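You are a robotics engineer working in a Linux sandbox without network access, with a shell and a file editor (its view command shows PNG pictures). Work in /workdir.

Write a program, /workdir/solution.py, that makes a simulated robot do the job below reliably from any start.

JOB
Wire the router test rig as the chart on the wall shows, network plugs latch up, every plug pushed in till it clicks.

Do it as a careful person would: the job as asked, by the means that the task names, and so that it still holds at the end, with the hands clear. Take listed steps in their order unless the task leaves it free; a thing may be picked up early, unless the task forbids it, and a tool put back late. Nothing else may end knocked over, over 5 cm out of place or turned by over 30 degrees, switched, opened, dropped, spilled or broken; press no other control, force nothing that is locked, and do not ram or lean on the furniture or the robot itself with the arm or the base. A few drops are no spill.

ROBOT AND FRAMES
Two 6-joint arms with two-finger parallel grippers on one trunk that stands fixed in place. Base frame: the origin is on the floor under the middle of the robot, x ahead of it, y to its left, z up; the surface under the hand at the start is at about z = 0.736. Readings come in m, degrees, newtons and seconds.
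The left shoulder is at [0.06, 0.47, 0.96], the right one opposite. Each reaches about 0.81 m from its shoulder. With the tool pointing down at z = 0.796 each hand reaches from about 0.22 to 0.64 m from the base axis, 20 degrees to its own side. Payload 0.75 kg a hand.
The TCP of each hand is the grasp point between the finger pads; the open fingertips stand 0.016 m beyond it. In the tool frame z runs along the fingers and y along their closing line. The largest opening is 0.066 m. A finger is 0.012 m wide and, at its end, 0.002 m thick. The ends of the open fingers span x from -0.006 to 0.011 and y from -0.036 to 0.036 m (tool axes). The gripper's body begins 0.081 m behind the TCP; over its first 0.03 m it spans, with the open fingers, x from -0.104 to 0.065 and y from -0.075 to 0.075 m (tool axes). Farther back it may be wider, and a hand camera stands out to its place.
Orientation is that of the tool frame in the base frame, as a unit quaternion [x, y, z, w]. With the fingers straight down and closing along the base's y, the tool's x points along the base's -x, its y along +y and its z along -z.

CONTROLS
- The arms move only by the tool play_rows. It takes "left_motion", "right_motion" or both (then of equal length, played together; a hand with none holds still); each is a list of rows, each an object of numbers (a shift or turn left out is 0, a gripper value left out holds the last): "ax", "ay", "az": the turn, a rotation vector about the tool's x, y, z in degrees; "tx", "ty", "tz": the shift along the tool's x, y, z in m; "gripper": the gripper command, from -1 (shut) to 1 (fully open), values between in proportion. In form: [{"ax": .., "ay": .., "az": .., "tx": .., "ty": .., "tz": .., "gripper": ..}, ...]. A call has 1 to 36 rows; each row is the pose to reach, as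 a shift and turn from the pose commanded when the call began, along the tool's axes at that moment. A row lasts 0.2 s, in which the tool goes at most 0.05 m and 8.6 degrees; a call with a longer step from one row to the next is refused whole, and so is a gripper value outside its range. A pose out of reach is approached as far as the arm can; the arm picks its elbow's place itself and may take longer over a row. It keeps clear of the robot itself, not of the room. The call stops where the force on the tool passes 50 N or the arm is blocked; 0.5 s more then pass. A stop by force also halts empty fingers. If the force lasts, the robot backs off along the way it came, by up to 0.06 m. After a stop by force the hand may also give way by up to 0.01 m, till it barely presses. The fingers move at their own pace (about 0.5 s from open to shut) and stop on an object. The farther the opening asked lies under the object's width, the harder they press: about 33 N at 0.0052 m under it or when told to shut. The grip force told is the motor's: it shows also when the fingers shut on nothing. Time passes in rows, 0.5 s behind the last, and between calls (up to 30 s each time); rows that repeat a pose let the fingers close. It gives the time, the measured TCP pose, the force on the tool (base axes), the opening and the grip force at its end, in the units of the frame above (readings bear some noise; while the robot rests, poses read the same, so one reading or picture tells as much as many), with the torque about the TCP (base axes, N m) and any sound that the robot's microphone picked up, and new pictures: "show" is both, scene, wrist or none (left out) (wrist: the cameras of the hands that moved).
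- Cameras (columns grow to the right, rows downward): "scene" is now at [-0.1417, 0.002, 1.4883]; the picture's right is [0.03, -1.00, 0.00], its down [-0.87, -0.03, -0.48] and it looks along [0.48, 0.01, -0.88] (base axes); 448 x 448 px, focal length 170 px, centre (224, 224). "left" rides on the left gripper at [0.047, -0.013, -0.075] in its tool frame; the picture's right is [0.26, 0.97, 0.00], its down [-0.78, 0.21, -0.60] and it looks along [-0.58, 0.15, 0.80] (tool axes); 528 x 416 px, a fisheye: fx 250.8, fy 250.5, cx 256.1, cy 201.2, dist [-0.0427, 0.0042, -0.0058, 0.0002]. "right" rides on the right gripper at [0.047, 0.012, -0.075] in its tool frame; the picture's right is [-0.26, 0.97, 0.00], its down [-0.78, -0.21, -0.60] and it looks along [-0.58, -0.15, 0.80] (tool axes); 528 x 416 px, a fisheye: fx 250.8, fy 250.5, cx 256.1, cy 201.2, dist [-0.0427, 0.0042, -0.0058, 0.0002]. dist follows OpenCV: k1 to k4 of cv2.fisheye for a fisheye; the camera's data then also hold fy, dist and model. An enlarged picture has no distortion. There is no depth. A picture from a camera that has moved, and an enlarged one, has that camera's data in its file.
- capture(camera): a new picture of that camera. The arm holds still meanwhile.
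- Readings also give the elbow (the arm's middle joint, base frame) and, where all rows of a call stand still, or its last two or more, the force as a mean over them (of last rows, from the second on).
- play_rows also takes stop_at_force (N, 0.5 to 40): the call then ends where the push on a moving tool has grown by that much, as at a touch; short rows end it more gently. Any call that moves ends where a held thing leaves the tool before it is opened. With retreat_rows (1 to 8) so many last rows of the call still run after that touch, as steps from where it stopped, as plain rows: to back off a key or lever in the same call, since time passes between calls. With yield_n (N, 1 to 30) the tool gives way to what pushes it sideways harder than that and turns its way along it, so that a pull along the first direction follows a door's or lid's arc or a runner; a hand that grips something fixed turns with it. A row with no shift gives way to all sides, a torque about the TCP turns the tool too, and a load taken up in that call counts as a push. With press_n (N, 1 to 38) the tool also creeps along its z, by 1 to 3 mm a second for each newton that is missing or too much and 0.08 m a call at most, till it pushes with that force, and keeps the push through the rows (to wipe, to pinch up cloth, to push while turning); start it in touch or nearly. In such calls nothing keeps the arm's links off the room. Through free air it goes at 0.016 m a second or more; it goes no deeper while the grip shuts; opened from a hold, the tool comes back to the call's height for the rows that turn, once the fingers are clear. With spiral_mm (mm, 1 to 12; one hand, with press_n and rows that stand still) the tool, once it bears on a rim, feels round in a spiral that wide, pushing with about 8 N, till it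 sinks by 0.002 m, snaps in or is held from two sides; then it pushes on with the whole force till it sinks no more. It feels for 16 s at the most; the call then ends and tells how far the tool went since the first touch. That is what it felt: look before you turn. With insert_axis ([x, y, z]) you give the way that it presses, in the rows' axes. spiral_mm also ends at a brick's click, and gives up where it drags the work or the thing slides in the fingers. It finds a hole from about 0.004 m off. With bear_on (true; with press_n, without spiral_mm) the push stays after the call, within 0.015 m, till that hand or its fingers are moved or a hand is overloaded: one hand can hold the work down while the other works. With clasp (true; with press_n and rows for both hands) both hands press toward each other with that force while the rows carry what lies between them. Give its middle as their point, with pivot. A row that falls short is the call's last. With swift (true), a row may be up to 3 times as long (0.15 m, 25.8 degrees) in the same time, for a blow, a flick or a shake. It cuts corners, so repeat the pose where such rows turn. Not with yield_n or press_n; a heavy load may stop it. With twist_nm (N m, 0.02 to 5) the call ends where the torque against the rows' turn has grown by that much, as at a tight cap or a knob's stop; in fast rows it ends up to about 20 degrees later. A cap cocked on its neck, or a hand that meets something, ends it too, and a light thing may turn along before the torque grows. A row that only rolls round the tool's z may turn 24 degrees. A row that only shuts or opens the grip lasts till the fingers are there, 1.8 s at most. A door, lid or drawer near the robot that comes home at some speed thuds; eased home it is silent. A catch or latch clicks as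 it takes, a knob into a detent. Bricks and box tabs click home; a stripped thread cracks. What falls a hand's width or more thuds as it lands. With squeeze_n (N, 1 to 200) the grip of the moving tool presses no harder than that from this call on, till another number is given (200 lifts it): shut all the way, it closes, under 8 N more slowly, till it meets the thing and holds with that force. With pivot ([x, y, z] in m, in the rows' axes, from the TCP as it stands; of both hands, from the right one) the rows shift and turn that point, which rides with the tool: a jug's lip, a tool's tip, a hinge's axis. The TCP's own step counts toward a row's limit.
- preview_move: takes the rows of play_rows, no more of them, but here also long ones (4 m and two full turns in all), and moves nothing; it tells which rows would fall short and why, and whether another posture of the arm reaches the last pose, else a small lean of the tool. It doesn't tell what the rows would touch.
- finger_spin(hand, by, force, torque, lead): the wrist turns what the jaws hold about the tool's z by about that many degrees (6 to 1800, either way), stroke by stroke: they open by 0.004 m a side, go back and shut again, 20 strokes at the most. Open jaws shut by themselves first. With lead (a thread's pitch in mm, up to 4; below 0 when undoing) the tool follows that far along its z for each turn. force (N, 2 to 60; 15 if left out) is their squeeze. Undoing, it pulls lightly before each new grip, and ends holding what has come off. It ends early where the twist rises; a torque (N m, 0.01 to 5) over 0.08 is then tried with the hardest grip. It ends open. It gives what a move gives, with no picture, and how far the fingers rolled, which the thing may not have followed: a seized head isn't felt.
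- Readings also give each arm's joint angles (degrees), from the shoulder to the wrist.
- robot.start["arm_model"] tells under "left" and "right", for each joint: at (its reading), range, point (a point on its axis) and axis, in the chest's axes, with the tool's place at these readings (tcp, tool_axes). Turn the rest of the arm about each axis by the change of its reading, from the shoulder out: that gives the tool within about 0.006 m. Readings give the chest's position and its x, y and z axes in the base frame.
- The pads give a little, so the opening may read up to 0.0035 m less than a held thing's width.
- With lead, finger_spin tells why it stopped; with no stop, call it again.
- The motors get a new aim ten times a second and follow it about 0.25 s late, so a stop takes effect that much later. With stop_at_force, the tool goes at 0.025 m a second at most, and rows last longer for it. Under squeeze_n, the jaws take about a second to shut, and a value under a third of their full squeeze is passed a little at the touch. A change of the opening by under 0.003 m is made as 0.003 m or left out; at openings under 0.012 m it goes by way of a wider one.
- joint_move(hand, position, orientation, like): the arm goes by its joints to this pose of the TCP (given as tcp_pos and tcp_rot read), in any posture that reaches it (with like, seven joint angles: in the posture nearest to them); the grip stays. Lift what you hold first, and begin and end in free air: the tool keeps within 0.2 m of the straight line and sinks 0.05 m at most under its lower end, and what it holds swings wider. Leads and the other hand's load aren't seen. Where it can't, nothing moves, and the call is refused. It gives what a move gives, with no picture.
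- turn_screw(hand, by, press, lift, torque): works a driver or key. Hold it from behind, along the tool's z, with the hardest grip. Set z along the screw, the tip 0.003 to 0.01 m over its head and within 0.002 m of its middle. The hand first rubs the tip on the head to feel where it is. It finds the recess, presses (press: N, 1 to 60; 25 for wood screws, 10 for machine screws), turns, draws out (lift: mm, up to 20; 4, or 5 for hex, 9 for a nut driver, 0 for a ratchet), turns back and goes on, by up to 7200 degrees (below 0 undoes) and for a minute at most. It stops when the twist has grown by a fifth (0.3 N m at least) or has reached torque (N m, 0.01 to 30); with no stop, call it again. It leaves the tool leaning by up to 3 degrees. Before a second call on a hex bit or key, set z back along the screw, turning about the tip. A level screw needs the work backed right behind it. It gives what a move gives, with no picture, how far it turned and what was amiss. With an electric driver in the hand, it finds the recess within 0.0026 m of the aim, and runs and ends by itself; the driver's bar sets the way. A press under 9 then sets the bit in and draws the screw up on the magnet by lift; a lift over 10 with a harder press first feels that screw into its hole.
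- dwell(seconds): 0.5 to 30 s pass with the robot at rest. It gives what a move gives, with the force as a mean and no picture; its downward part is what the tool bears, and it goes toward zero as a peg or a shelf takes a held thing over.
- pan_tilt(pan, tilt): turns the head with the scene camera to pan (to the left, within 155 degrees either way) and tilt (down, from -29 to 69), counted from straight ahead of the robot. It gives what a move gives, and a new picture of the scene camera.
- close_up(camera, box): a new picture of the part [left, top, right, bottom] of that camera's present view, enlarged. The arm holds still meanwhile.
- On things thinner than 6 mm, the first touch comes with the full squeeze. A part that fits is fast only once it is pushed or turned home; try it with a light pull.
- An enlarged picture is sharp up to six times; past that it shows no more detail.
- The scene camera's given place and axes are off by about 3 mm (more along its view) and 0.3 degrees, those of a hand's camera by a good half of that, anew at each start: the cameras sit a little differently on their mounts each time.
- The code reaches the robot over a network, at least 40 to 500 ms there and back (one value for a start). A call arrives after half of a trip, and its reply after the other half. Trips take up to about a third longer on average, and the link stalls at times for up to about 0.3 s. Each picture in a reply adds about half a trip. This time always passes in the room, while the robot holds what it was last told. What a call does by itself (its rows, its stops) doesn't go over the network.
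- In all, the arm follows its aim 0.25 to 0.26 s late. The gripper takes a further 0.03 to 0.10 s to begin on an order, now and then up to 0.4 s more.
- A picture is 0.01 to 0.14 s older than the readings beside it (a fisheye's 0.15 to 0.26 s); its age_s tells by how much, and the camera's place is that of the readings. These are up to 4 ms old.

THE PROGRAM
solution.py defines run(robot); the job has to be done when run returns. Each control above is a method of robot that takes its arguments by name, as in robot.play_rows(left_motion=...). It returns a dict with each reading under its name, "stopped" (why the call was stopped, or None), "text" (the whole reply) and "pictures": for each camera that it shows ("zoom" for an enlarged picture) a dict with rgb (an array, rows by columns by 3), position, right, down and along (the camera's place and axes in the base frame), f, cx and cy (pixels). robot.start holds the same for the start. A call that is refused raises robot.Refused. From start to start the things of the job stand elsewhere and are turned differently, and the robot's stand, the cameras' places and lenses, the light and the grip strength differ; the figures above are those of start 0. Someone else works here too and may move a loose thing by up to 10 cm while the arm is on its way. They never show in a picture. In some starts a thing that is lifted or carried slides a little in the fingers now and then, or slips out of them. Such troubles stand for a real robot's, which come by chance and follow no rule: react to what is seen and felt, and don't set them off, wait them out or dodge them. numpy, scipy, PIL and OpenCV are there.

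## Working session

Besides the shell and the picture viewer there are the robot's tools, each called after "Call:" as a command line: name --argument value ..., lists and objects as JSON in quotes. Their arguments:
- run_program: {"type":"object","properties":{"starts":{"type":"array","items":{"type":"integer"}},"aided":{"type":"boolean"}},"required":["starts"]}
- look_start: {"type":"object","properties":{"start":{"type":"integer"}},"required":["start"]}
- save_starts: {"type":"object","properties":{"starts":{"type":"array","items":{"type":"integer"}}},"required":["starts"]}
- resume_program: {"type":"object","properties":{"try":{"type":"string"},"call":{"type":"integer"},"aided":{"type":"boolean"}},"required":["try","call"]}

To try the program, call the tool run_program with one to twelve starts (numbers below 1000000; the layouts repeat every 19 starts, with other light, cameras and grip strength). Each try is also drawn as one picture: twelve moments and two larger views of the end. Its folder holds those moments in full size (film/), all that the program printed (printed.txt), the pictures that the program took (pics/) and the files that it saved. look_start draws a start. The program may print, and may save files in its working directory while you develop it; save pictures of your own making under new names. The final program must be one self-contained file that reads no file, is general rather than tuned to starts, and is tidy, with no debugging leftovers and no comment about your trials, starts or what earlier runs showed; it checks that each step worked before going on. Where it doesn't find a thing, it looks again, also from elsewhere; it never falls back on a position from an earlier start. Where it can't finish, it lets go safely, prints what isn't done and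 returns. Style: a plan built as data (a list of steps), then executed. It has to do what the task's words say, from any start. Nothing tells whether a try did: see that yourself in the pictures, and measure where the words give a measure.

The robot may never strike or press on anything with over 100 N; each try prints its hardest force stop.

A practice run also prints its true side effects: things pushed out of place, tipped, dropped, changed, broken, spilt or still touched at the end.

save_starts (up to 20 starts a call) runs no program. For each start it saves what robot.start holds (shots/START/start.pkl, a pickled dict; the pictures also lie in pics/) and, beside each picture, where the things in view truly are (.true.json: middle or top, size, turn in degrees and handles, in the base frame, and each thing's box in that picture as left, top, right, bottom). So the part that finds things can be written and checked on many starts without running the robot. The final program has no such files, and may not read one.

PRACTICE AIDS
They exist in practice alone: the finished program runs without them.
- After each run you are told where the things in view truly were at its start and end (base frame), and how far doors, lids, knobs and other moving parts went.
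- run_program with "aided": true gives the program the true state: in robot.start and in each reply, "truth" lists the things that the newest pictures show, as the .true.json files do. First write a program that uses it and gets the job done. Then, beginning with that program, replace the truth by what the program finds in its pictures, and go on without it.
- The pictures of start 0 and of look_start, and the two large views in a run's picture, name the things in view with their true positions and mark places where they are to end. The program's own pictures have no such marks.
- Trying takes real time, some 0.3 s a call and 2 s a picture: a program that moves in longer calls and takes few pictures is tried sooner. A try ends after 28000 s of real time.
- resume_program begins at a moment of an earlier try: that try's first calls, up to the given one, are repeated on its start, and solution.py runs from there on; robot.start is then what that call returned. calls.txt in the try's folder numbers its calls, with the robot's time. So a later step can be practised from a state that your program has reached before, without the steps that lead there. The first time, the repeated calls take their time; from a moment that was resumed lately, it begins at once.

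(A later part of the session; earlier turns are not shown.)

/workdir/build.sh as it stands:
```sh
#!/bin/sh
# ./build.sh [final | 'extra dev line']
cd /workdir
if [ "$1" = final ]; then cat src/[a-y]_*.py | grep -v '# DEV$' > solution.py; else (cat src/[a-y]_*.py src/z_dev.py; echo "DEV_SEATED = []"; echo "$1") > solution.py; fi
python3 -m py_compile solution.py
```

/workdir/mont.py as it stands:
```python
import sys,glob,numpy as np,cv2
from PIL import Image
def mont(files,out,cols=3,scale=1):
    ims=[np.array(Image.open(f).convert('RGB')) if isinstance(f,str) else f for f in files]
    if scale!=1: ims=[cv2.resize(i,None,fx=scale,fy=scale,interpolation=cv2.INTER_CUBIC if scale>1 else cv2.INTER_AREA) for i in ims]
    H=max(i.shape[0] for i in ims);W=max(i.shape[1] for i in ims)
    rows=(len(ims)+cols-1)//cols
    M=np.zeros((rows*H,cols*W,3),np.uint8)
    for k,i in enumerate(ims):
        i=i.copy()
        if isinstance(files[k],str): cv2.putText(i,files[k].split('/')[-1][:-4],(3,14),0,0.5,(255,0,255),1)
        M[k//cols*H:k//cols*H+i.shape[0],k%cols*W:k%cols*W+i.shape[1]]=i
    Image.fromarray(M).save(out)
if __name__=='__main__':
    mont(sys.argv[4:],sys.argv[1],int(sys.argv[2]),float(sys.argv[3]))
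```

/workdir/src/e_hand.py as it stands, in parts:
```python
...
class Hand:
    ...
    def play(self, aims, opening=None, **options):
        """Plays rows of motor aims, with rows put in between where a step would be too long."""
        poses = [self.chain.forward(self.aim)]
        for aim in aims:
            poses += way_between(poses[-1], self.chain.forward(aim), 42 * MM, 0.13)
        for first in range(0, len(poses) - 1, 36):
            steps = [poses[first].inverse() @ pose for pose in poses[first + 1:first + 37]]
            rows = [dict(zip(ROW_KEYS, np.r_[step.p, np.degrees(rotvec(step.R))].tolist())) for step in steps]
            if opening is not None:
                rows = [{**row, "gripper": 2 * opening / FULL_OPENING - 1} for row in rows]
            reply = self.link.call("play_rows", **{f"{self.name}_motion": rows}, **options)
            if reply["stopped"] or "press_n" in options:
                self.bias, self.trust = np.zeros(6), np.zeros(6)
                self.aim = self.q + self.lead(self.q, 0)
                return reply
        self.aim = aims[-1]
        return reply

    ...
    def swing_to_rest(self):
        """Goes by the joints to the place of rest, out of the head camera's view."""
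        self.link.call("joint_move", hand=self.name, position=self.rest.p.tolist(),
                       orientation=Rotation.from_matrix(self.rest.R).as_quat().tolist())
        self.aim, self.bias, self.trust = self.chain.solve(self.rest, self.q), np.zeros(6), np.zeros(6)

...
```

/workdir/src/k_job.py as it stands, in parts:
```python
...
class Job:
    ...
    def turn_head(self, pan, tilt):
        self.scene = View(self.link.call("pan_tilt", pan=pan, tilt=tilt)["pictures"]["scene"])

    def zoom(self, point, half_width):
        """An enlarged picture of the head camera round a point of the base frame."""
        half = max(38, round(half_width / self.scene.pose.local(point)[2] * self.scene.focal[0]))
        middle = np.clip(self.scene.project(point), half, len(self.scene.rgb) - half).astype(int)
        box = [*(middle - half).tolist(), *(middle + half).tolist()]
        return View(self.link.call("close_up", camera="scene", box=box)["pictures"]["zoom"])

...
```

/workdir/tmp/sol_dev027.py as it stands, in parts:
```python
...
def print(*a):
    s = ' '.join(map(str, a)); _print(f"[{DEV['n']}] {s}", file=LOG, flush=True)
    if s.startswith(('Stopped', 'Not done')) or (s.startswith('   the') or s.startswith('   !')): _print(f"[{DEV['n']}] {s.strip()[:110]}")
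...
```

```bash
cd /workdir && awk '{printf "%s:%s:%s ", $1,$2,$4} END{print ""}' runs/034_start118/calls.txt | sed 's/play_rows/P/g; s/capture/C/g; s/close_up/U/g; s/joint_move/J/g; s/pan_tilt/H/g' | tr ' ' '\n' | sed -n 150,360p | tr '\n' ' '
```

```text
150:298.5:P 151:299.8:P 152:300.9:P 153:314.1:P 154:315.9:P 155:317.4:P 156:317.8:U 157:319.4:P 158:321.3:P 159:325.8:P 160:326.9:J 161:327.2:U 162:327.6:U 163:328.1:U 164:340.1:P 165:340.4:U 166:342.8:P 167:344.8:P 168:346.7:P 169:348.7:P 170:348.9:U 171:351.2:P 172:353.2:P 173:355.4:P 174:357.8:P 175:359.2:P 176:363.0:P 177:364.1:J 178:364.4:U 179:364.8:U 180:365.3:U 181:380.7:P 182:381.0:U 183:382.7:P 184:384.7:P 185:385.9:P 186:388.1:P 187:389.9:P 188:390.2:U 189:395.6:P 190:397.0:P 191:397.3:U 192:399.2:P 193:400.4:P 194:401.6:P 195:402.9:P 196:404.1:P 197:405.2:P 198:409.1:P 199:411.3:P 200:412.9:P 201:413.2:U 202:414.9:P 203:416.7:P 204:420.3:P 205:421.4:J 206:421.7:U 207:422.1:U 208:422.6:U 209:435.6:P 210:436.9:P 211:438.9:P 212:440.7:P 213:444.1:P 214:446.3:P 215:448.7:P 216:450.1:P 217:453.8:P 218:454.9:J 219:455.1:U 220:455.6:U 221:456.0:U 222:469.4:P 223:469.7:U 224:476.2:P 225:477.9:P 226:482.1:P 227:483.2:J 228:483.5:U 229:483.9:U 230:484.4:U 231:498.4:P 232:498.7:U 233:500.2:P 234:502.2:P 235:504.0:P 236:506.0:P 237:506.3:U 238:509.1:P 239:510.1:P 240:510.4:U 241:513.6:P 242:517.4:P 243:519.1:P 244:522.7:P 245:524.5:P 246:525.7:P 247:527.1:P 248:532.9:P 249:538.7:J 250:539.0:U 251:539.4:U 252:539.8:U 253:554.9:P 254:556.1:P 255:557.3:P 256:559.3:P 257:561.1:P 258:564.5:P 259:566.4:P 260:568.6:P 261:570.0:P 262:573.8:P 263:574.9:J 264:575.2:U 265:575.6:U 266:576.1:U 267:591.2:P 268:592.4:P 269:592.7:U 270:599.6:P 271:600.8:P 272:602.0:P 273:604.0:P 274:605.8:P 275:607.8:P 276:608.1:U 277:611.3:P 278:612.5:P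 279:612.8:U 280:614.4:P 281:615.6:P 282:616.8:P 283:618.0:P 284:619.2:P 285:620.4:P 286:624.2:P 287:625.8:P 288:627.4:P 289:627.7:U 290:629.4:P 291:631.1:P 292:635.2:P 293:636.3:J 294:636.6:U 295:637.1:U 296:637.5:U 297:651.9:P 298:652.2:U 299:655.2:P 300:657.2:P 301:659.0:P 302:661.0:P 303:661.3:U 304:665.5:P 305:666.7:P 306:667.0:U 307:668.5:P 308:669.7:P 309:670.9:P 310:672.1:P 311:673.3:P 312:674.5:P 313:685.9:P 314:687.5:P 315:689.1:P 316:689.4:U 317:691.0:P 318:692.9:P 319:696.7:P 320:697.8:J 321:698.1:U 322:698.5:U 323:698.9:U 324:714.0:P 325:715.2:P 326:716.5:P 327:718.5:P 328:720.3:P 329:722.7:P 330:724.9:P 331:727.1:P 332:728.6:P 333:732.6:P 334:733.7:J 335:734.0:U 336:734.5:U 337:734.9:U 338:750.0:P 339:750.3:U 340:752.8:P 341:754.8:P 342:757.0:P 343:759.0:P 344:759.3:U 345:765.1:P 346:766.5:P 347:766.8:U 348:768.3:P 349:769.5:P 350:770.7:P 351:771.9:P 352:773.1:P 353:774.3:P 354:786.4:P 355:789.0:P 356:790.6:P 357:791.0:U 358:792.8:P 359:794.6:P 360:799.2:P 
```

```bash
cd /workdir && ls runs/034_start118/pics | grep png | tr '\n' ' '; python3 mont.py tmp/a.png 3 0.7 runs/034_start118/pics/228_*.png runs/034_start118/pics/232_*.png runs/034_start118/pics/237_*.png runs/034_start118/pics/240_*.png runs/034_start118/pics/250_*.png runs/034_start118/pics/264_*.png
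```

```text
000_left.png 000_right.png 000_scene.png 003_scene.png 004_zoom.png 005_zoom.png 006_zoom.png 007_zoom.png 008_zoom.png 011_left.png 013_left.png 016_left.png 018_left.png 021_left.png 024_left.png 026_left.png 028_left.png 037_right.png 039_right.png 042_right.png 045_right.png 047_right.png 050_right.png 052_right.png 055_right.png 061_zoom.png 062_zoom.png 063_zoom.png 066_zoom.png 074_zoom.png 078_zoom.png 090_zoom.png 096_zoom.png 097_zoom.png 098_zoom.png 101_zoom.png 108_zoom.png 111_zoom.png 123_zoom.png 129_zoom.png 130_zoom.png 131_zoom.png 135_zoom.png 140_zoom.png 144_zoom.png 155_zoom.png 160_zoom.png 162_zoom.png 163_zoom.png 166_zoom.png 171_zoom.png 174_zoom.png 186_zoom.png 191_zoom.png 192_zoom.png 193_zoom.png 196_zoom.png 201_zoom.png 210_zoom.png 211_zoom.png 212_zoom.png 215_zoom.png 221_zoom.png 224_zoom.png 235_zoom.png 240_zoom.png 241_zoom.png 242_zoom.png 254_zoom.png 255_zoom.png 256_zoom.png 259_zoom.png 264_zoom.png 265_zoom.png 266_zoom.png 269_zoom.png 274_zoom.png 277_zoom.png 288_zoom.png 289_zoom.png 290_zoom.png 303_zoom.png 304_zoom.png 305_zoom.png 309_zoom.png 316_zoom.png 319_zoom.png 330_zoom.png 335_zoom.png 336_zoom.png 337_zoom.png 339_zoom.png 345_zoom.png 348_zoom.png 358_zoom.png 364_zoom.png 365_zoom.png 366_zoom.png 379_zoom.png 380_zoom.png 381_zoom.png 383_zoom.png 388_zoom.png 391_zoom.png 402_zoom.png 407_zoom.png 408_zoom.png 409_zoom.png 413_zoom.png 419_zoom.png 427_zoom.png 428_zoom.png 429_zoom.png 432_zoom.png 437_zoom.png 440_zoom.png 450_zoom.png 452_zoom.png 464_zoom.png 469_zoom.png 470_zoom.png 471_zoom.png 484_zoom.png 485_zoom.png 486_zoom.png 488_zoom.png 495_zoom.png 498_zoom.png 508_zoom.png 514_zoom.png 515_zoom.png 516_zoom.png 519_zoom.png 526_zoom.png 529_zoom.png 539_zoom.png 545_zoom.png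 546_zoom.png 547_zoom.png 550_zoom.png 555_zoom.png 556_zoom.png 557_zoom.png 559_zoom.png 565_zoom.png 568_zoom.png 578_zoom.png 583_zoom.png 584_zoom.png 585_zoom.png 587_zoom.png 589_zoom.png 592_zoom.png 594_zoom.png 596_zoom.png 598_zoom.png 600_zoom.png 602_zoom.png 604_zoom.png 610_zoom.png 612_zoom.png 614_zoom.png Traceback (most recent call last):
  File "/workdir/mont.py", line 15, in <module>
    mont(sys.argv[4:],sys.argv[1],int(sys.argv[2]),float(sys.argv[3]))
    ~~~~^^^^^^^^^^^^^^^^^^^^^^^^^^^^^^^^^^^^^^^^^^^^^^^^^^^^^^^^^^^^^^
  File "/workdir/mont.py", line 4, in mont
    ims=[np.array(Image.open(f).convert('RGB')) if isinstance(f,str) else f for f in files]
                  ~~~~~~~~~~^^^
    fp = builtins.open(filename, "rb")
FileNotFoundError: [Errno 2] No such file or directory: 'runs/034_start118/pics/228_*.png'
```

```bash
cd /workdir && python3 - <<'E'
import glob,os
calls=[l.split() for l in open('runs/034_start118/calls.txt')]
U=[int(c[0]) for c in calls if c[3]=='close_up']
Z=sorted(glob.glob('runs/034_start118/pics/*_zoom.png'))
print(len(U),len(Z))
m=dict(zip(U,Z))
for c in U:
    if 205<c<280: print(c,os.path.basename(m[c]))
from mont import mont
mont([m[c] for c in (228,232,237,240,250,264)],'tmp/a.png',3,0.9)
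E
```

```text
142 142
206 240_zoom.png
207 241_zoom.png
208 242_zoom.png
219 254_zoom.png
220 255_zoom.png
221 256_zoom.png
223 259_zoom.png
228 264_zoom.png
229 265_zoom.png
230 266_zoom.png
232 269_zoom.png
237 274_zoom.png
240 277_zoom.png
250 288_zoom.png
251 289_zoom.png
252 290_zoom.png
264 303_zoom.png
265 304_zoom.png
266 305_zoom.png
269 309_zoom.png
276 316_zoom.png
279 319_zoom.png
```

View /workdir/tmp/a.png

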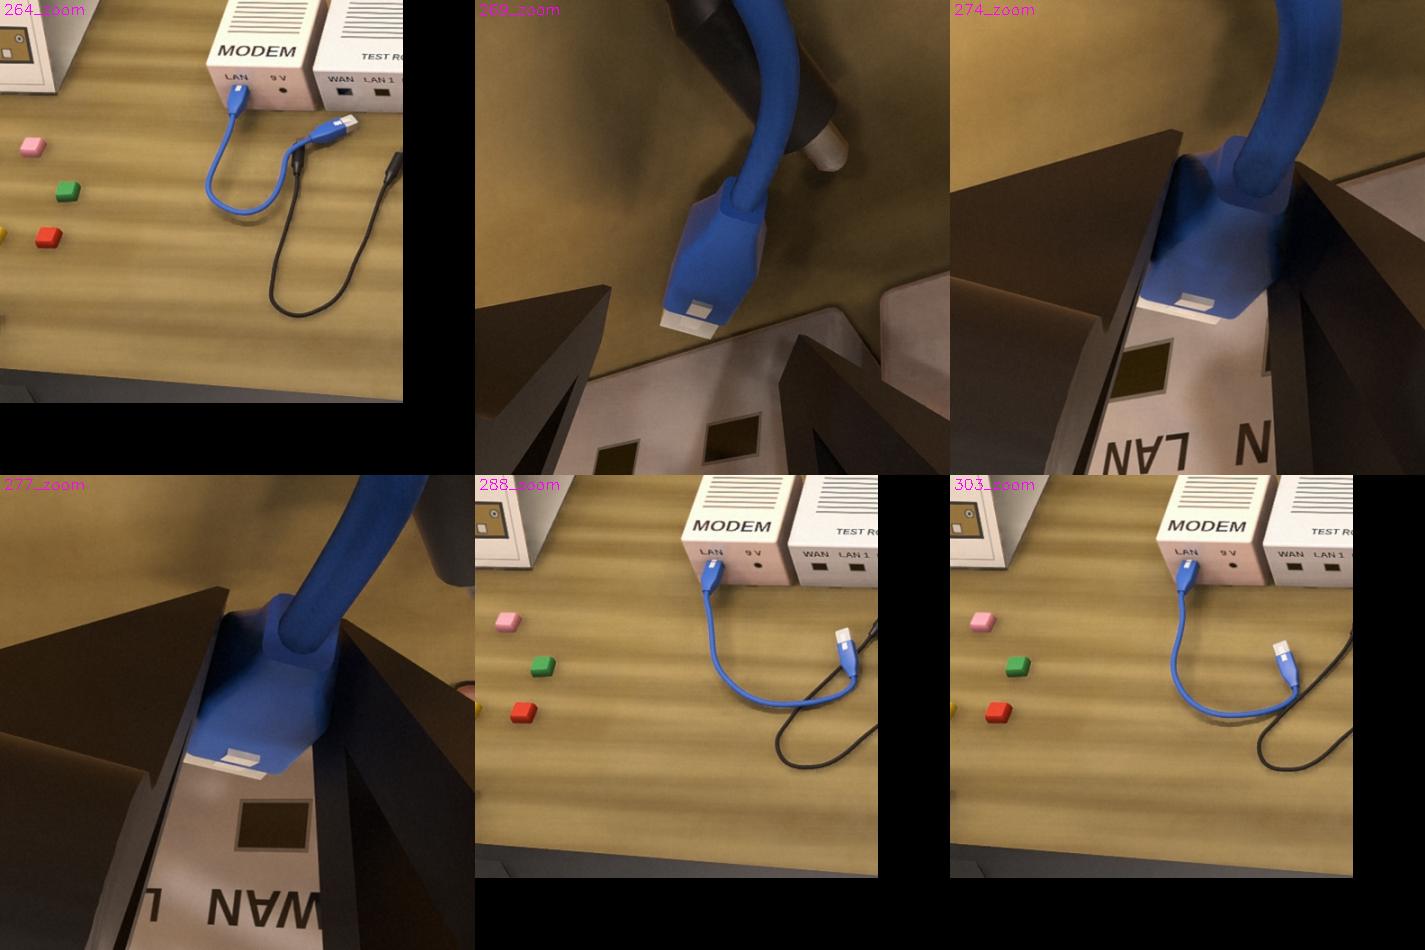

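```bash
cd /workdir && cat runs/034_start118/pics/274_zoom.json; echo; cat runs/034_start118/pics/277_zoom.json; echo; cat runs/034_start118/pics/319_zoom.json; echo; cat mkexp.py; cat src/z_dev.py; ls runs/034_start118/pics | grep -v -E "png|[0-9]_[a-z]*\.json" | head
```

```text
{"position": [0.4019, 0.3778, 0.8246], "right": [0.5283, 0.8416, -0.1121], "down": [0.4076, -0.1355, 0.9031], "along": [0.7449, -0.5228, -0.4146], "f": 959.4, "cx": 285.9, "cy": 367.5, "age_s": 0.246}
{"position": [0.3586, 0.3542, 0.82], "right": [0.1916, 0.9761, -0.103], "down": [0.3953, 0.0193, 0.9184], "along": [0.8983, -0.2166, -0.3822], "f": 948.1, "cx": 281.5, "cy": 345.0, "age_s": 0.256}
{"position": [0.3796, 0.2968, 0.8268], "right": [-0.2968, 0.9468, -0.1245], "down": [0.4263, 0.2481, 0.8699], "along": [0.8545, 0.2051, -0.4772], "f": 948.1, "cx": 281.5, "cy": 345.0, "age_s": 0.248}
"""mkexp.py RUN body.py : dev build + calibration of RUN + body (defines exp(job))"""
import sys,subprocess,base64,glob
subprocess.run(['./build.sh'])
d=glob.glob(f'runs/{sys.argv[1]}*')[0]
s=f'''
import base64
def run(robot):
    model, values, r, p = pickle.loads(base64.b64decode({base64.b64encode(open(d+"/cal.pkl","rb").read())!r}))
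    robot.start['arm_model'] = model
    if 'clock' not in robot.start: robot.start.update(robot.dwell(seconds=0.5))
    job = Job(robot); job.calibration.values = values; job.calibration.first_rig = job.rig = Pose(r, p); DEV['kind'] = 'power'
    try: exp(job)
    finally: pickle.dump(DEV['pics'], open('pics.pkl', 'wb'))
'''
open('solution.py','a').write(s+open(sys.argv[2]).read())

import pickle, sys, time, traceback
from PIL import Image
np.set_printoptions(precision=1, suppress=True, linewidth=200)
def fmt(T): return f'{(T.p*1000).round(1)} {Rotation.from_matrix(T.R).as_euler("ZYX",degrees=True).round(1)}'
LOG = open('log.txt', 'w'); _print = print; DEV = {'n': 0, 'pics': [], 'surveys': [], 'notes': []}
def print(*a):
    s = ' '.join(map(str, a)); _print(f"[{DEV['n']}] {s}", file=LOG, flush=True)
    if s.startswith(('Stopped', 'Not done')) or (s.startswith('   the') or s.startswith('   !')): _print(f"[{DEV['n']}] {s.strip()[:110]}")
_call = Link.call
def _logged(self, control, **k):
    r = _call(self, control, **k); DEV['n'] += 1
    if r.get('heard') and 'press_n' not in k: print('      heard', r['heard'])
    if r.get('stopped') and 'press_n' not in k: print('      stop', r['stopped'])
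    return r
Link.call = _logged
def slim(p): return {**{k: v for k, v in p.items() if k not in ('truth', 'rgb')}, 'png': cv2.imencode('.png', np.asarray(p['rgb'], np.uint8))[1]}
def dev(tag, h, v, pose, share, socket=None):
    print(f'      {tag} {fmt(pose.shifted(-seated_pose(socket).p) if socket else pose)} share {share:.2f}', f'gap {h.gap*1000:.1f}' if h else SOCKETS.index(socket))
    DEV['pics'].append((f"{DEV['n']} {tag} {share:.2f}", socket.kind if socket else DEV['kind'], slim(v.picture), (v.pose.R, v.pose.p), h and (h.name, h.pose.R, h.pose.p), h and h.gap, (pose.R, pose.p)))
def dev_survey(job):
    C = job.calibration; pickle.dump((job.link.robot.start['arm_model'], C.values, C.first_rig.R, C.first_rig.p), open('cal.pkl', 'wb'))
    B = job.bench; im = np.ascontiguousarray(np.clip(B.rgb * 1.2, 0, 255).astype(np.uint8))
    for k, lead in enumerate(job.leads):
        for p in lead.plugs:
            if p:
                a, b = B.cells(p.pose.p), B.cells(p.collar); cv2.arrowedLine(im, tuple(map(int, b)), tuple(map(int, a)), (255, 0, 255), 1, cv2.LINE_AA, tipLength=0.2)
                cv2.putText(im, (f'{"abcdef"[k]}' if p.colour == 'black' else '') + ('' if p.socket else f'{p.score:.2f}'[1:]), (int(a[0]) - 10, int(a[1]) - 4), 0, 0.4, (255, 0, 0), 1)
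    cv2.putText(im, f"{DEV['n']} " + ' '.join(f'{l.margin:.0f}' for l in job.leads if l.margin < 1e9), (130, 378), 0, 0.7, (0, 255, 255), 2)
    Image.fromarray(im).save(f"survey_{len(DEV['surveys']):02d}.jpg", quality=88)
    DEV['surveys'].append((DEV['n'], [(slim(v.picture), v.pose.R, v.pose.p) for v in B.views], [(p.colour, p.pose.R, p.pose.p, p.score, p.socket and SOCKETS.index(p.socket)) for p in job.plugs], [([p and job.plugs.index(p) for p in l.plugs], l.margin) for l in job.leads]))
    print('   survey', [round(l.margin) for l in job.leads if l.margin < 1e9], sum(p is None for l in job.leads for p in l.plugs), 'unseen')
def dev_plan(plan):
    s = plan[0]; DEV['kind'] = kind_of(s.plug.colour); print(f'      at {fmt(s.plug.pose)} tilt {np.degrees(s.hold.tilt):.0f} skew {np.degrees(s.hold.skew):.0f} grip {s.hold.grip*1000:.0f} open {s.hold.opening*1000:.0f}', [(SOCKETS.index(t.socket), t.action[0], round(float(t.cost), 1)) for t in plan], *([fmt(s.place), s.pull * 1000] if s.action == 'tug' else []), 'back out' * s.hold.back_out)
def dev_resume(job):
    for k, home in DEV_SEATED:
        c = next(c.colour for c in job.connections if SOCKETS[k] in c.sockets); job.plugs.append(Plug(c, seated_pose(SOCKETS[k]), 1.0, SOCKETS[k], home))
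def dev_follow(h, start, path, ways):
    DEV['notes'].append((DEV['n'], h.name, start, path[-1], h.q, h.aim, h.bias.copy(), ways[-1], len(path)))
_run = run
def run(robot):
    t0 = time.time()
    try: _run(robot)
    except Exception: print('   !', traceback.format_exc()[-100:]); print(traceback.format_exc()); raise
    finally:
        pickle.dump(DEV['notes'], open('notes.pkl', 'wb')); pickle.dump(DEV['pics'], open('pics.pkl', 'wb')); pickle.dump(DEV['surveys'], open('surveys.pkl', 'wb')); _print(f"{len(DEV['surveys']) - 1} moves, {time.time() - t0:.0f} s")
```

```bash
cd /workdir && sed -n 420,700p solution.py
```

```text
        return np.r_[off.ravel() / noise, q[:3] / shift, q[3:] / angle]

    start = least_squares(misses, np.zeros(6), x_scale=0.01, loss="soft_l1").x
    fit = least_squares(misses, start, x_scale=0.01, loss="cauchy", f_scale=1.5)
    good = np.linalg.norm(fit.fun[:-6].reshape(-1, 2), axis=1) < 3
    return view.seen_from(view.pose.nudged(fit.x)), [s for s, ok in zip(sightings, good) if ok]


class Calibration:
    """The joints' offsets and give, the hand cameras' seats and the rig's place.

    They are fitted to all that the hand cameras have seen of the rig.
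    """
    HAND_DOUBT = np.r_[[0.02] * 3, [0.05] * 3, 1e-6, 0.002, 0.002, 0.01, 0.012, 1e-6, [1.5 * MM] * 3, [0.003] * 3]
    RIG_DOUBT = np.r_[[6 * MM] * 3, [0.004] * 2, 0.006]
    DOUBT = np.r_[HAND_DOUBT, HAND_DOUBT, RIG_DOUBT]

    def __init__(self, chains, rig):
        self.chains, self.first_rig = chains, rig
        self.values = np.zeros(len(self.DOUBT))
        self.shots = {hand: [] for hand in HANDS}

    def _parts(self, hand, values):
        own = values[18 * HANDS.index(hand):][:18]
        return own[:6], own[6:12], IDENTITY.nudged(own[12:])

    def _rig(self, values):
        return self.first_rig @ IDENTITY.nudged(values[36:])

    @property
    def rig(self):
        return self._rig(self.values)

    def joint_errors(self, hand, q):
        offsets, give, _ = self._parts(hand, self.values)
        return offsets + give * self.chains[hand].weights(q[None])[0]

    def true_pose(self, hand, q, read):
        """Where a frame that rides on the hand and is read at `read` lies in the rig's frame."""
        chain = self.chains[hand]
        return self.rig.inverse() @ chain.forward(q + self.joint_errors(hand, q)) @ chain.forward(q).inverse() @ read

    def true_view(self, hand, q, picture):
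        view = View(picture)
        return view.seen_from(self.true_pose(hand, q, view.pose) @ self._parts(hand, self.values)[2])

    def add(self, hand, q, picture, sightings):
        view, chain = View(picture), self.chains[hand]
        pixels = np.array([pixel for _, pixel, _ in sightings])
        self.shots[hand].append((q, chain.weights(q[None])[0], chain.forward(q).inverse() @ view.pose,
                                 np.array([mark.centre for mark, _, _ in sightings]),
                                 view.seen_from(IDENTITY).rays(pixels)))

    def refit(self):
        """Gives the median miss, as an angle."""
        packed = {}
        for hand, shots in self.shots.items():
            if shots:
                q, weights, seats, points, rays = zip(*shots)
                packed[hand] = (np.array(q), np.array(weights), np.array([s.R for s in seats]),
                                np.array([s.p for s in seats]), np.vstack(points), np.vstack(rays),
                                np.repeat(np.arange(len(shots)), [len(p) for p in points]))

        def misses(scaled):
            values, out = scaled * self.DOUBT, []
            for hand, (q, weights, seat_axes, seat_places, points, rays, shot) in packed.items():
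                offsets, give, mount = self._parts(hand, values)
                R, p, _, _ = self.chains[hand].spread(q + offsets + give * weights)
                in_tool = np.einsum("ni,nij->nj", self._rig(values)(points) - p[shot], R[shot])
                local = mount.local(np.einsum("ni,nij->nj", in_tool - seat_places[shot], seat_axes[shot]))
                out.append((unit(local) - rays).ravel() / 0.0016)
            return np.r_[np.concatenate(out), scaled]

        fit = least_squares(misses, self.values / self.DOUBT, loss="soft_l1", max_nfev=15)
        self.values = fit.x * self.DOUBT
        return 0.0016 * np.median(np.linalg.norm(fit.fun[:-len(self.DOUBT)].reshape(-1, 3), axis=1))


# ---------------------------------------------------------------- the plugs' shapes

def section(back, half_width, half_height=None, corner=None):
    """A rounded rectangle (a circle if only the width is given) across a plug; sizes in mm."""
    half_height, corner = (half_width, half_width) if half_height is None else (half_height, corner)
    c, s = (f(np.radians(np.arange(7.5, 360, 15))) for f in (np.cos, np.sin))
    return MM * np.c_[np.full(len(c), -back), np.sign(c) * (half_width - corner) + corner * c,
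                      np.sign(s) * (half_height - corner) + corner * s]


@dataclass(frozen=True)
class Shape:
    """A plug in its own frame: origin at its tip, x the way that it goes in, z toward the latch."""
    head: float
    length: float
    width: float
    height: float
    grip: float
    neck: float
    latch: bool
    parts: tuple


def solid(*sections):
    return np.vstack([section(*sizes) for sizes in sections])


LATCH = MM * np.array([[-back, y, z] for back, z in ((14.2, 6.1), (20.9, 7.1), (20.9, 6.1)) for y in (-2.03, 2.03)])
SHAPES = {
    "network": Shape(13 * MM, 45 * MM, 14 * MM, 12 * MM, 25 * MM, 42.5 * MM, True, (
        ("head", solid((0, 5.0, 3.25, 0.01), (1, 5.86, 4.06, 0.01), (13.05, 5.86, 4.06, 0.01))),
        ("body", solid((13.05, 7, 6.08, 1.6), (33, 7, 6.08, 1.6), (40, 4.2, 4.28, 1.5))),
        ("body", solid((40, 4.2, 4.28, 1.5), (45, 3.55, 3.62, 1.5))),
        ("latch", LATCH))),
    "power": Shape(9 * MM, 41.5 * MM, 11 * MM, 11 * MM, 21.5 * MM, 39 * MM, False, (
        ("head", solid((0, 1.68), (1.6, 2.75), (9.1, 2.75))),
        ("body", solid((9.1, 5.58), (31.3, 5.58), (34.3, 3.8))),
        ("body", solid((34.3, 3.8), (41.5, 3.0))))),
}


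@dataclass
class Outline:
    """Points of a plug, in its frame, where a view shows edges; their normals in the picture."""
    points: np.ndarray
    normals: np.ndarray
    materials: np.ndarray

    def only(self, keep):
        return Outline(self.points[keep], self.normals[keep], self.materials[keep])


def outline(shape, view, pose, spacing=0.6 * MM):
    from_behind = pose.local(view.pose.p)[0] < -shape.head
    from_above = pose.local(view.pose.p)[2] > shape.height
    hulls = []
    for material, vertices in shape.parts:
        if material != "latch" or from_above:
            pixels = view.project(pose(vertices))
            order = cv2.convexHull(pixels.astype(np.float32), returnPoints=False)[:, 0]
            normals = unit((pixels[np.roll(order, -1)] - pixels[order]) @ [[0, -1], [1, 0]] + 1e-12)
            hulls.append((material, vertices[order], pixels[order], normals))
    rank = {"latch": 2, "body": from_behind, "head": not from_behind}
    found = []
    for material, corners, own, normals in hulls:
        sides = np.roll(corners, -1, 0) - corners
        lengths = np.linalg.norm(np.roll(own, -1, 0) - own, axis=1) / view.scale_at(pose.p)
        ends = np.r_[0, np.cumsum(lengths)]
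        along = np.arange(spacing / 3, ends[-1], spacing)
        side = np.searchsorted(ends, along) - 1
        points = corners[side] + sides[side] * ((along - ends[side]) / lengths[side])[:, None]
        pixels, keep = view.project(pose(points)), np.ones(len(points), bool)
        for other, _, rim, outward in hulls:
            if rim is not own and rank[other] >= rank[material]:
                keep &= ((pixels[:, None] - rim) * outward).sum(-1).max(1) > 1.5
        found.append((points[keep], normals[side][keep], np.full(keep.sum(), material)))
    return Outline(*map(np.concatenate, zip(*found)))


class Edges:
    """The edges in a view. Changes of hue count for more than changes of light."""

    def __init__(self, view, near):
        self.view, self.scale = view, view.scale_at(near)
        root = blur(16 * np.sqrt(view.rgb + 4), 0.8)
        self.colours = root - 0.6 * root.mean(-1, keepdims=True)
        sigma = max(0.7, 0.4 * MM * self.scale)
        smooth = blur(self.colours, sigma)
        dx, dy = (cv2.Sobel(smooth, cv2.CV_32F, *order) * sigma / 3 for order in ((1, 0), (0, 1)))
        self.tensor = np.dstack([(dx * dx).sum(-1), (dx * dy).sum(-1), (dy * dy).sum(-1)])

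    def across(self, pixels, normals, reach):
        """The offset of the likeliest edge along each normal, and its strength."""
        offsets = np.arange(-reach - 1.5, reach + 1.6, 0.5)
        places = pixels[:, None] + offsets[:, None] * normals[:, None]
        beside = normals[:, None] @ [[0, 1], [-1, 0]]
        profile = sum(cv2.remap(self.colours, (places + k * beside).astype(np.float32), None, cv2.INTER_LINEAR,
                                borderMode=cv2.BORDER_REPLICATE) for k in (-1.5, 0, 1.5)) / 3
        strength, offsets = np.linalg.norm(profile[:, 4:] - profile[:, :-4], axis=-1), offsets[2:-2]
        before, here, after = strength[:, :-2], strength[:, 1:-1], strength[:, 2:]
        crest = np.sqrt(here) * (here >= np.maximum(before, after)) * np.exp(-0.5 * (offsets[1:-1] / reach) ** 2)
        best = np.arange(len(pixels)), np.argmax(crest, 1)
        fraction = 0.25 * (before - after)[best] / np.minimum((before - 2 * here + after)[best], -1e-6)
        return offsets[1:-1][best[1]] + np.clip(fraction, -0.25, 0.25), here[best] * (crest[best] > 0)

    def search(self, shape, edge, pose, sixes):
        """How well the outline lies on edges after each of these small moves of the plug."""
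        middle = -shape.grip * X
        points = (edge.points - middle) @ turn(-sixes[:, 3:]) + (middle + sixes[:, None, :3])
        xx, xy, yy = np.moveaxis(self.view.sample(pose(points), self.tensor)[0], -1, 0)
        nx, ny = edge.normals.T
        normal = np.maximum(xx * nx * nx + 2 * xy * nx * ny + yy * ny * ny, 0)
        contrast = np.maximum(np.sqrt(normal) - np.sqrt(np.maximum(xx + yy - normal, 0)), 0)
        return (contrast / (contrast + 12)).mean(1)


def about_grip(shape, six):
    """A move of a plug in its own frame: a shift, and a turn about the place where it is held."""
    middle = -shape.grip * X
    return IDENTITY.shifted(middle).nudged(six) @ IDENTITY.shifted(-middle)


def fit_plug(edges, shape, expected, doubt, start=None, hidden=None):
    """Lays the plug's outline on the edges. Gives its pose and the share of the outline that fits.

    doubt tells how far the pose may lie from the expected one, hidden which points can't be seen.
    """
    view, scale = edges.view, edges.scale
    six = np.zeros(6) if start is None else np.array(start, float)
    for reach in np.maximum(np.array([1.6, 1.2, 0.8, 0.5, 0.35, 0.3]) * MM * scale, 1.5):
        pose = expected @ about_grip(shape, six)
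        edge = outline(shape, view, pose)
        keep = view.shows(view.project(pose(edge.points)), 4)
        edge = edge.only(keep if hidden is None else keep & ~hidden(pose(edge.points)))
        if len(edge.points) < 30:
            return pose, 0.0
        pixels = view.project(pose(edge.points))
        offsets, strength = edges.across(pixels, edge.normals, reach)
        weights, noise = np.clip(strength / 8 - 0.25, 0, 1), max(0.5, reach / 3)

        def misses(scaled):
            moved = view.project((expected @ about_grip(shape, scaled * doubt))(edge.points))
            return (((moved - pixels) * edge.normals).sum(1) - offsets) / noise

        for _ in range(4):
            scaled = six / doubt
            miss = misses(scaled)
            slopes = np.array([(misses(scaled + 1e-3 * step) - miss) / 1e-3 for step in np.eye(6)])
            weighted = slopes * 0.3 * weights / (1 + miss ** 2)
            six = six - doubt * np.linalg.solve(weighted @ slopes.T + np.eye(6), weighted @ miss + scaled)
    fitting = (np.abs(misses(six / doubt)) * noise < max(0.8, 0.15 * MM * scale)) & (strength > 3.5)
    return expected @ about_grip(shape, six), float(fitting.mean())


def find_plug(view, shape, guesses, spans, doubt, hidden=None):
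    """Searches within spans (three shifts, three turns) round each guess at the pose, and fits the best finds."""
    edges, steps, finds = Edges(view, guesses[0].p), [1.2 * MM] * 3 + [0.07] * 3, []
    sixes = np.array(list(itertools.product(*(np.arange(-round(span / step), round(span / step) + 1) * step
                                              for span, step in zip(spans, steps)))))
    for guess in guesses:
        edge = outline(shape, view, guess, 1.2 * MM)
        if hidden is not None:
            edge = edge.only(~hidden(guess(edge.points)))
        scores = edges.search(shape, edge, guess, sixes) if len(edge.points) > 10 else np.zeros(len(sixes))
        for _ in range(3 if len(guesses) < 3 else 1):
            best = np.argmax(scores)
            finds.append((scores[best], guess, sixes[best]))
            scores[np.abs((sixes - sixes[best]) / steps).max(1) < 1.5] = -1
    finds = sorted(finds, key=lambda find: -find[0])[:3 + len(guesses) // 3][:25]
    return max((fit_plug(edges, shape, guess, doubt, six, hidden) for _, guess, six in finds), key=lambda fit: fit[1])


# ---------------------------------------------------------------- moving a hand

FULL_OPENING = 66 * MM
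ROW_KEYS = ("tx", "ty", "tz", "ax", "ay", "az")


def tool_axes(yaw, tilt, roll=0.0):
    """The fingers point down and by tilt toward the heading yaw."""
    return turn(yaw * Z) @ turn(roll * X) @ turn((np.pi - tilt) * Y)


def between(a, b, share):
    return Pose(turn(share * rotvec(b.R @ a.R.T)) @ a.R, a.p + share * (b.p - a.p))


def way_between(a, b, step, angle):
    """Poses that lead from a to b in even steps of at most this length and angle."""
    count = int(max(np.linalg.norm(b.p - a.p) / step, np.linalg.norm(rotvec(b.R @ a.R.T)) / angle)) + 1
    return [between(a, b, share) for share in np.arange(1, count + 1) / count]


class Trouble(Exception):
    """A step didn't go as planned."""


class Link:
    """The robot with its latest readings and all that it has heard."""

    def __init__(self, robot):
        self.robot, self.readings, self.sounds = robot, robot.start, ""
```

```bash
cd /workdir && cat > solution.py <<'E'
def run(robot):
    s = robot.start
    for k in ("clock", "stopped", "left_tcp_pos", "left_tcp_rot", "left_joint angles", "left_wrist_force", "left_finger_gap"):
        print(k, s.get(k))
    r = robot.dwell(seconds=0.5)
    for k in ("left_tcp_pos", "left_joint angles"):
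        print(k, r.get(k))
E
```

```text
(no output)
```

Call:
resume_program --try "034_start118" --call 239

```text
start 118: the program ran to its end; ended at 512 s after 1 calls; force stops 0; side effects: rig lead b is still touched; picture: runs/035_start118/film.png
truly, at the start (base frame, m): blue network lead middle [0.383, 0.402, 0.738]; blue network plug middle [0.364, 0.474, 0.741], turned -4.0 degrees; blue network plug middle [0.458, 0.442, 0.741], turned -78.0 degrees; yellow network lead middle [0.3, 0.11, 0.738]; yellow network plug middle [0.408, 0.131, 0.741], turned -90.0 degrees; yellow network plug middle [0.397, 0.062, 0.741], turned -103.0 degrees; green network lead middle [0.389, -0.052, 0.74]; green network plug middle [0.443, -0.107, 0.741], turned -151.0 degrees; green network plug middle [0.402, -0.126, 0.741], turned -154.0 degrees; power lead middle [0.324, 0.241, 0.737]; power plug middle [0.42, 0.241, 0.74], turned -100.0 degrees; power plug middle [0.414, 0.205, 0.74], turned -99.0 degrees; power lead middle [0.354, 0.299, 0.737]; power plug middle [0.449, 0.311, 0.74], turned -94.0 degrees; power plug middle [0.446, 0.258, 0.74], turned -106.0 degrees; power lead middle [0.331, -0.014, 0.738]
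truly, at the end (base frame, m): blue network lead middle [0.399, 0.379, 0.764]; blue network plug middle [0.49, 0.404, 0.765], turned -86.0 degrees; blue network plug middle [0.447, 0.321, 0.77], turned -115.0 degrees; yellow network lead middle [0.3, 0.11, 0.738]; yellow network plug middle [0.408, 0.131, 0.741], turned -90.0 degrees; yellow network plug middle [0.397, 0.062, 0.741], turned -103.0 degrees; green network lead middle [0.447, -0.116, 0.761]; green network plug middle [0.517, -0.074, 0.765], turned -86.0 degrees; green network plug middle [0.522, -0.149, 0.766], turned -87.0 degrees; power lead middle [0.409, 0.158, 0.754]; power plug middle [0.499, 0.207, 0.766], turned -87.0 degrees; power plug middle [0.504, 0.118, 0.766], turned -87.0 degrees; power lead middle [0.351, 0.302, 0.737]; power plug middle [0.446, 0.344, 0.741], turned -78.0 degrees; power plug middle [0.443, 0.256, 0.741], turned -101.0 degrees; power lead middle [0.331, -0.014, 0.738]
clock 510.1
stopped None
left_tcp_pos [0.4367, 0.3343, 0.7793]
left_tcp_rot [0.203, 0.941, -0.042, 0.266]
left_joint angles [19.4, 21.0, 0.0, 132.5, 170.3, 4.9, -175.1]
left_wrist_force [-5.6, 3.1, 4.1]
left_finger_gap 0.013
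left_tcp_pos [0.4368, 0.3343, 0.7793]
left_joint angles [19.4, 21.0, 0.0, 132.5, 170.4, 4.8, -175.1]
```

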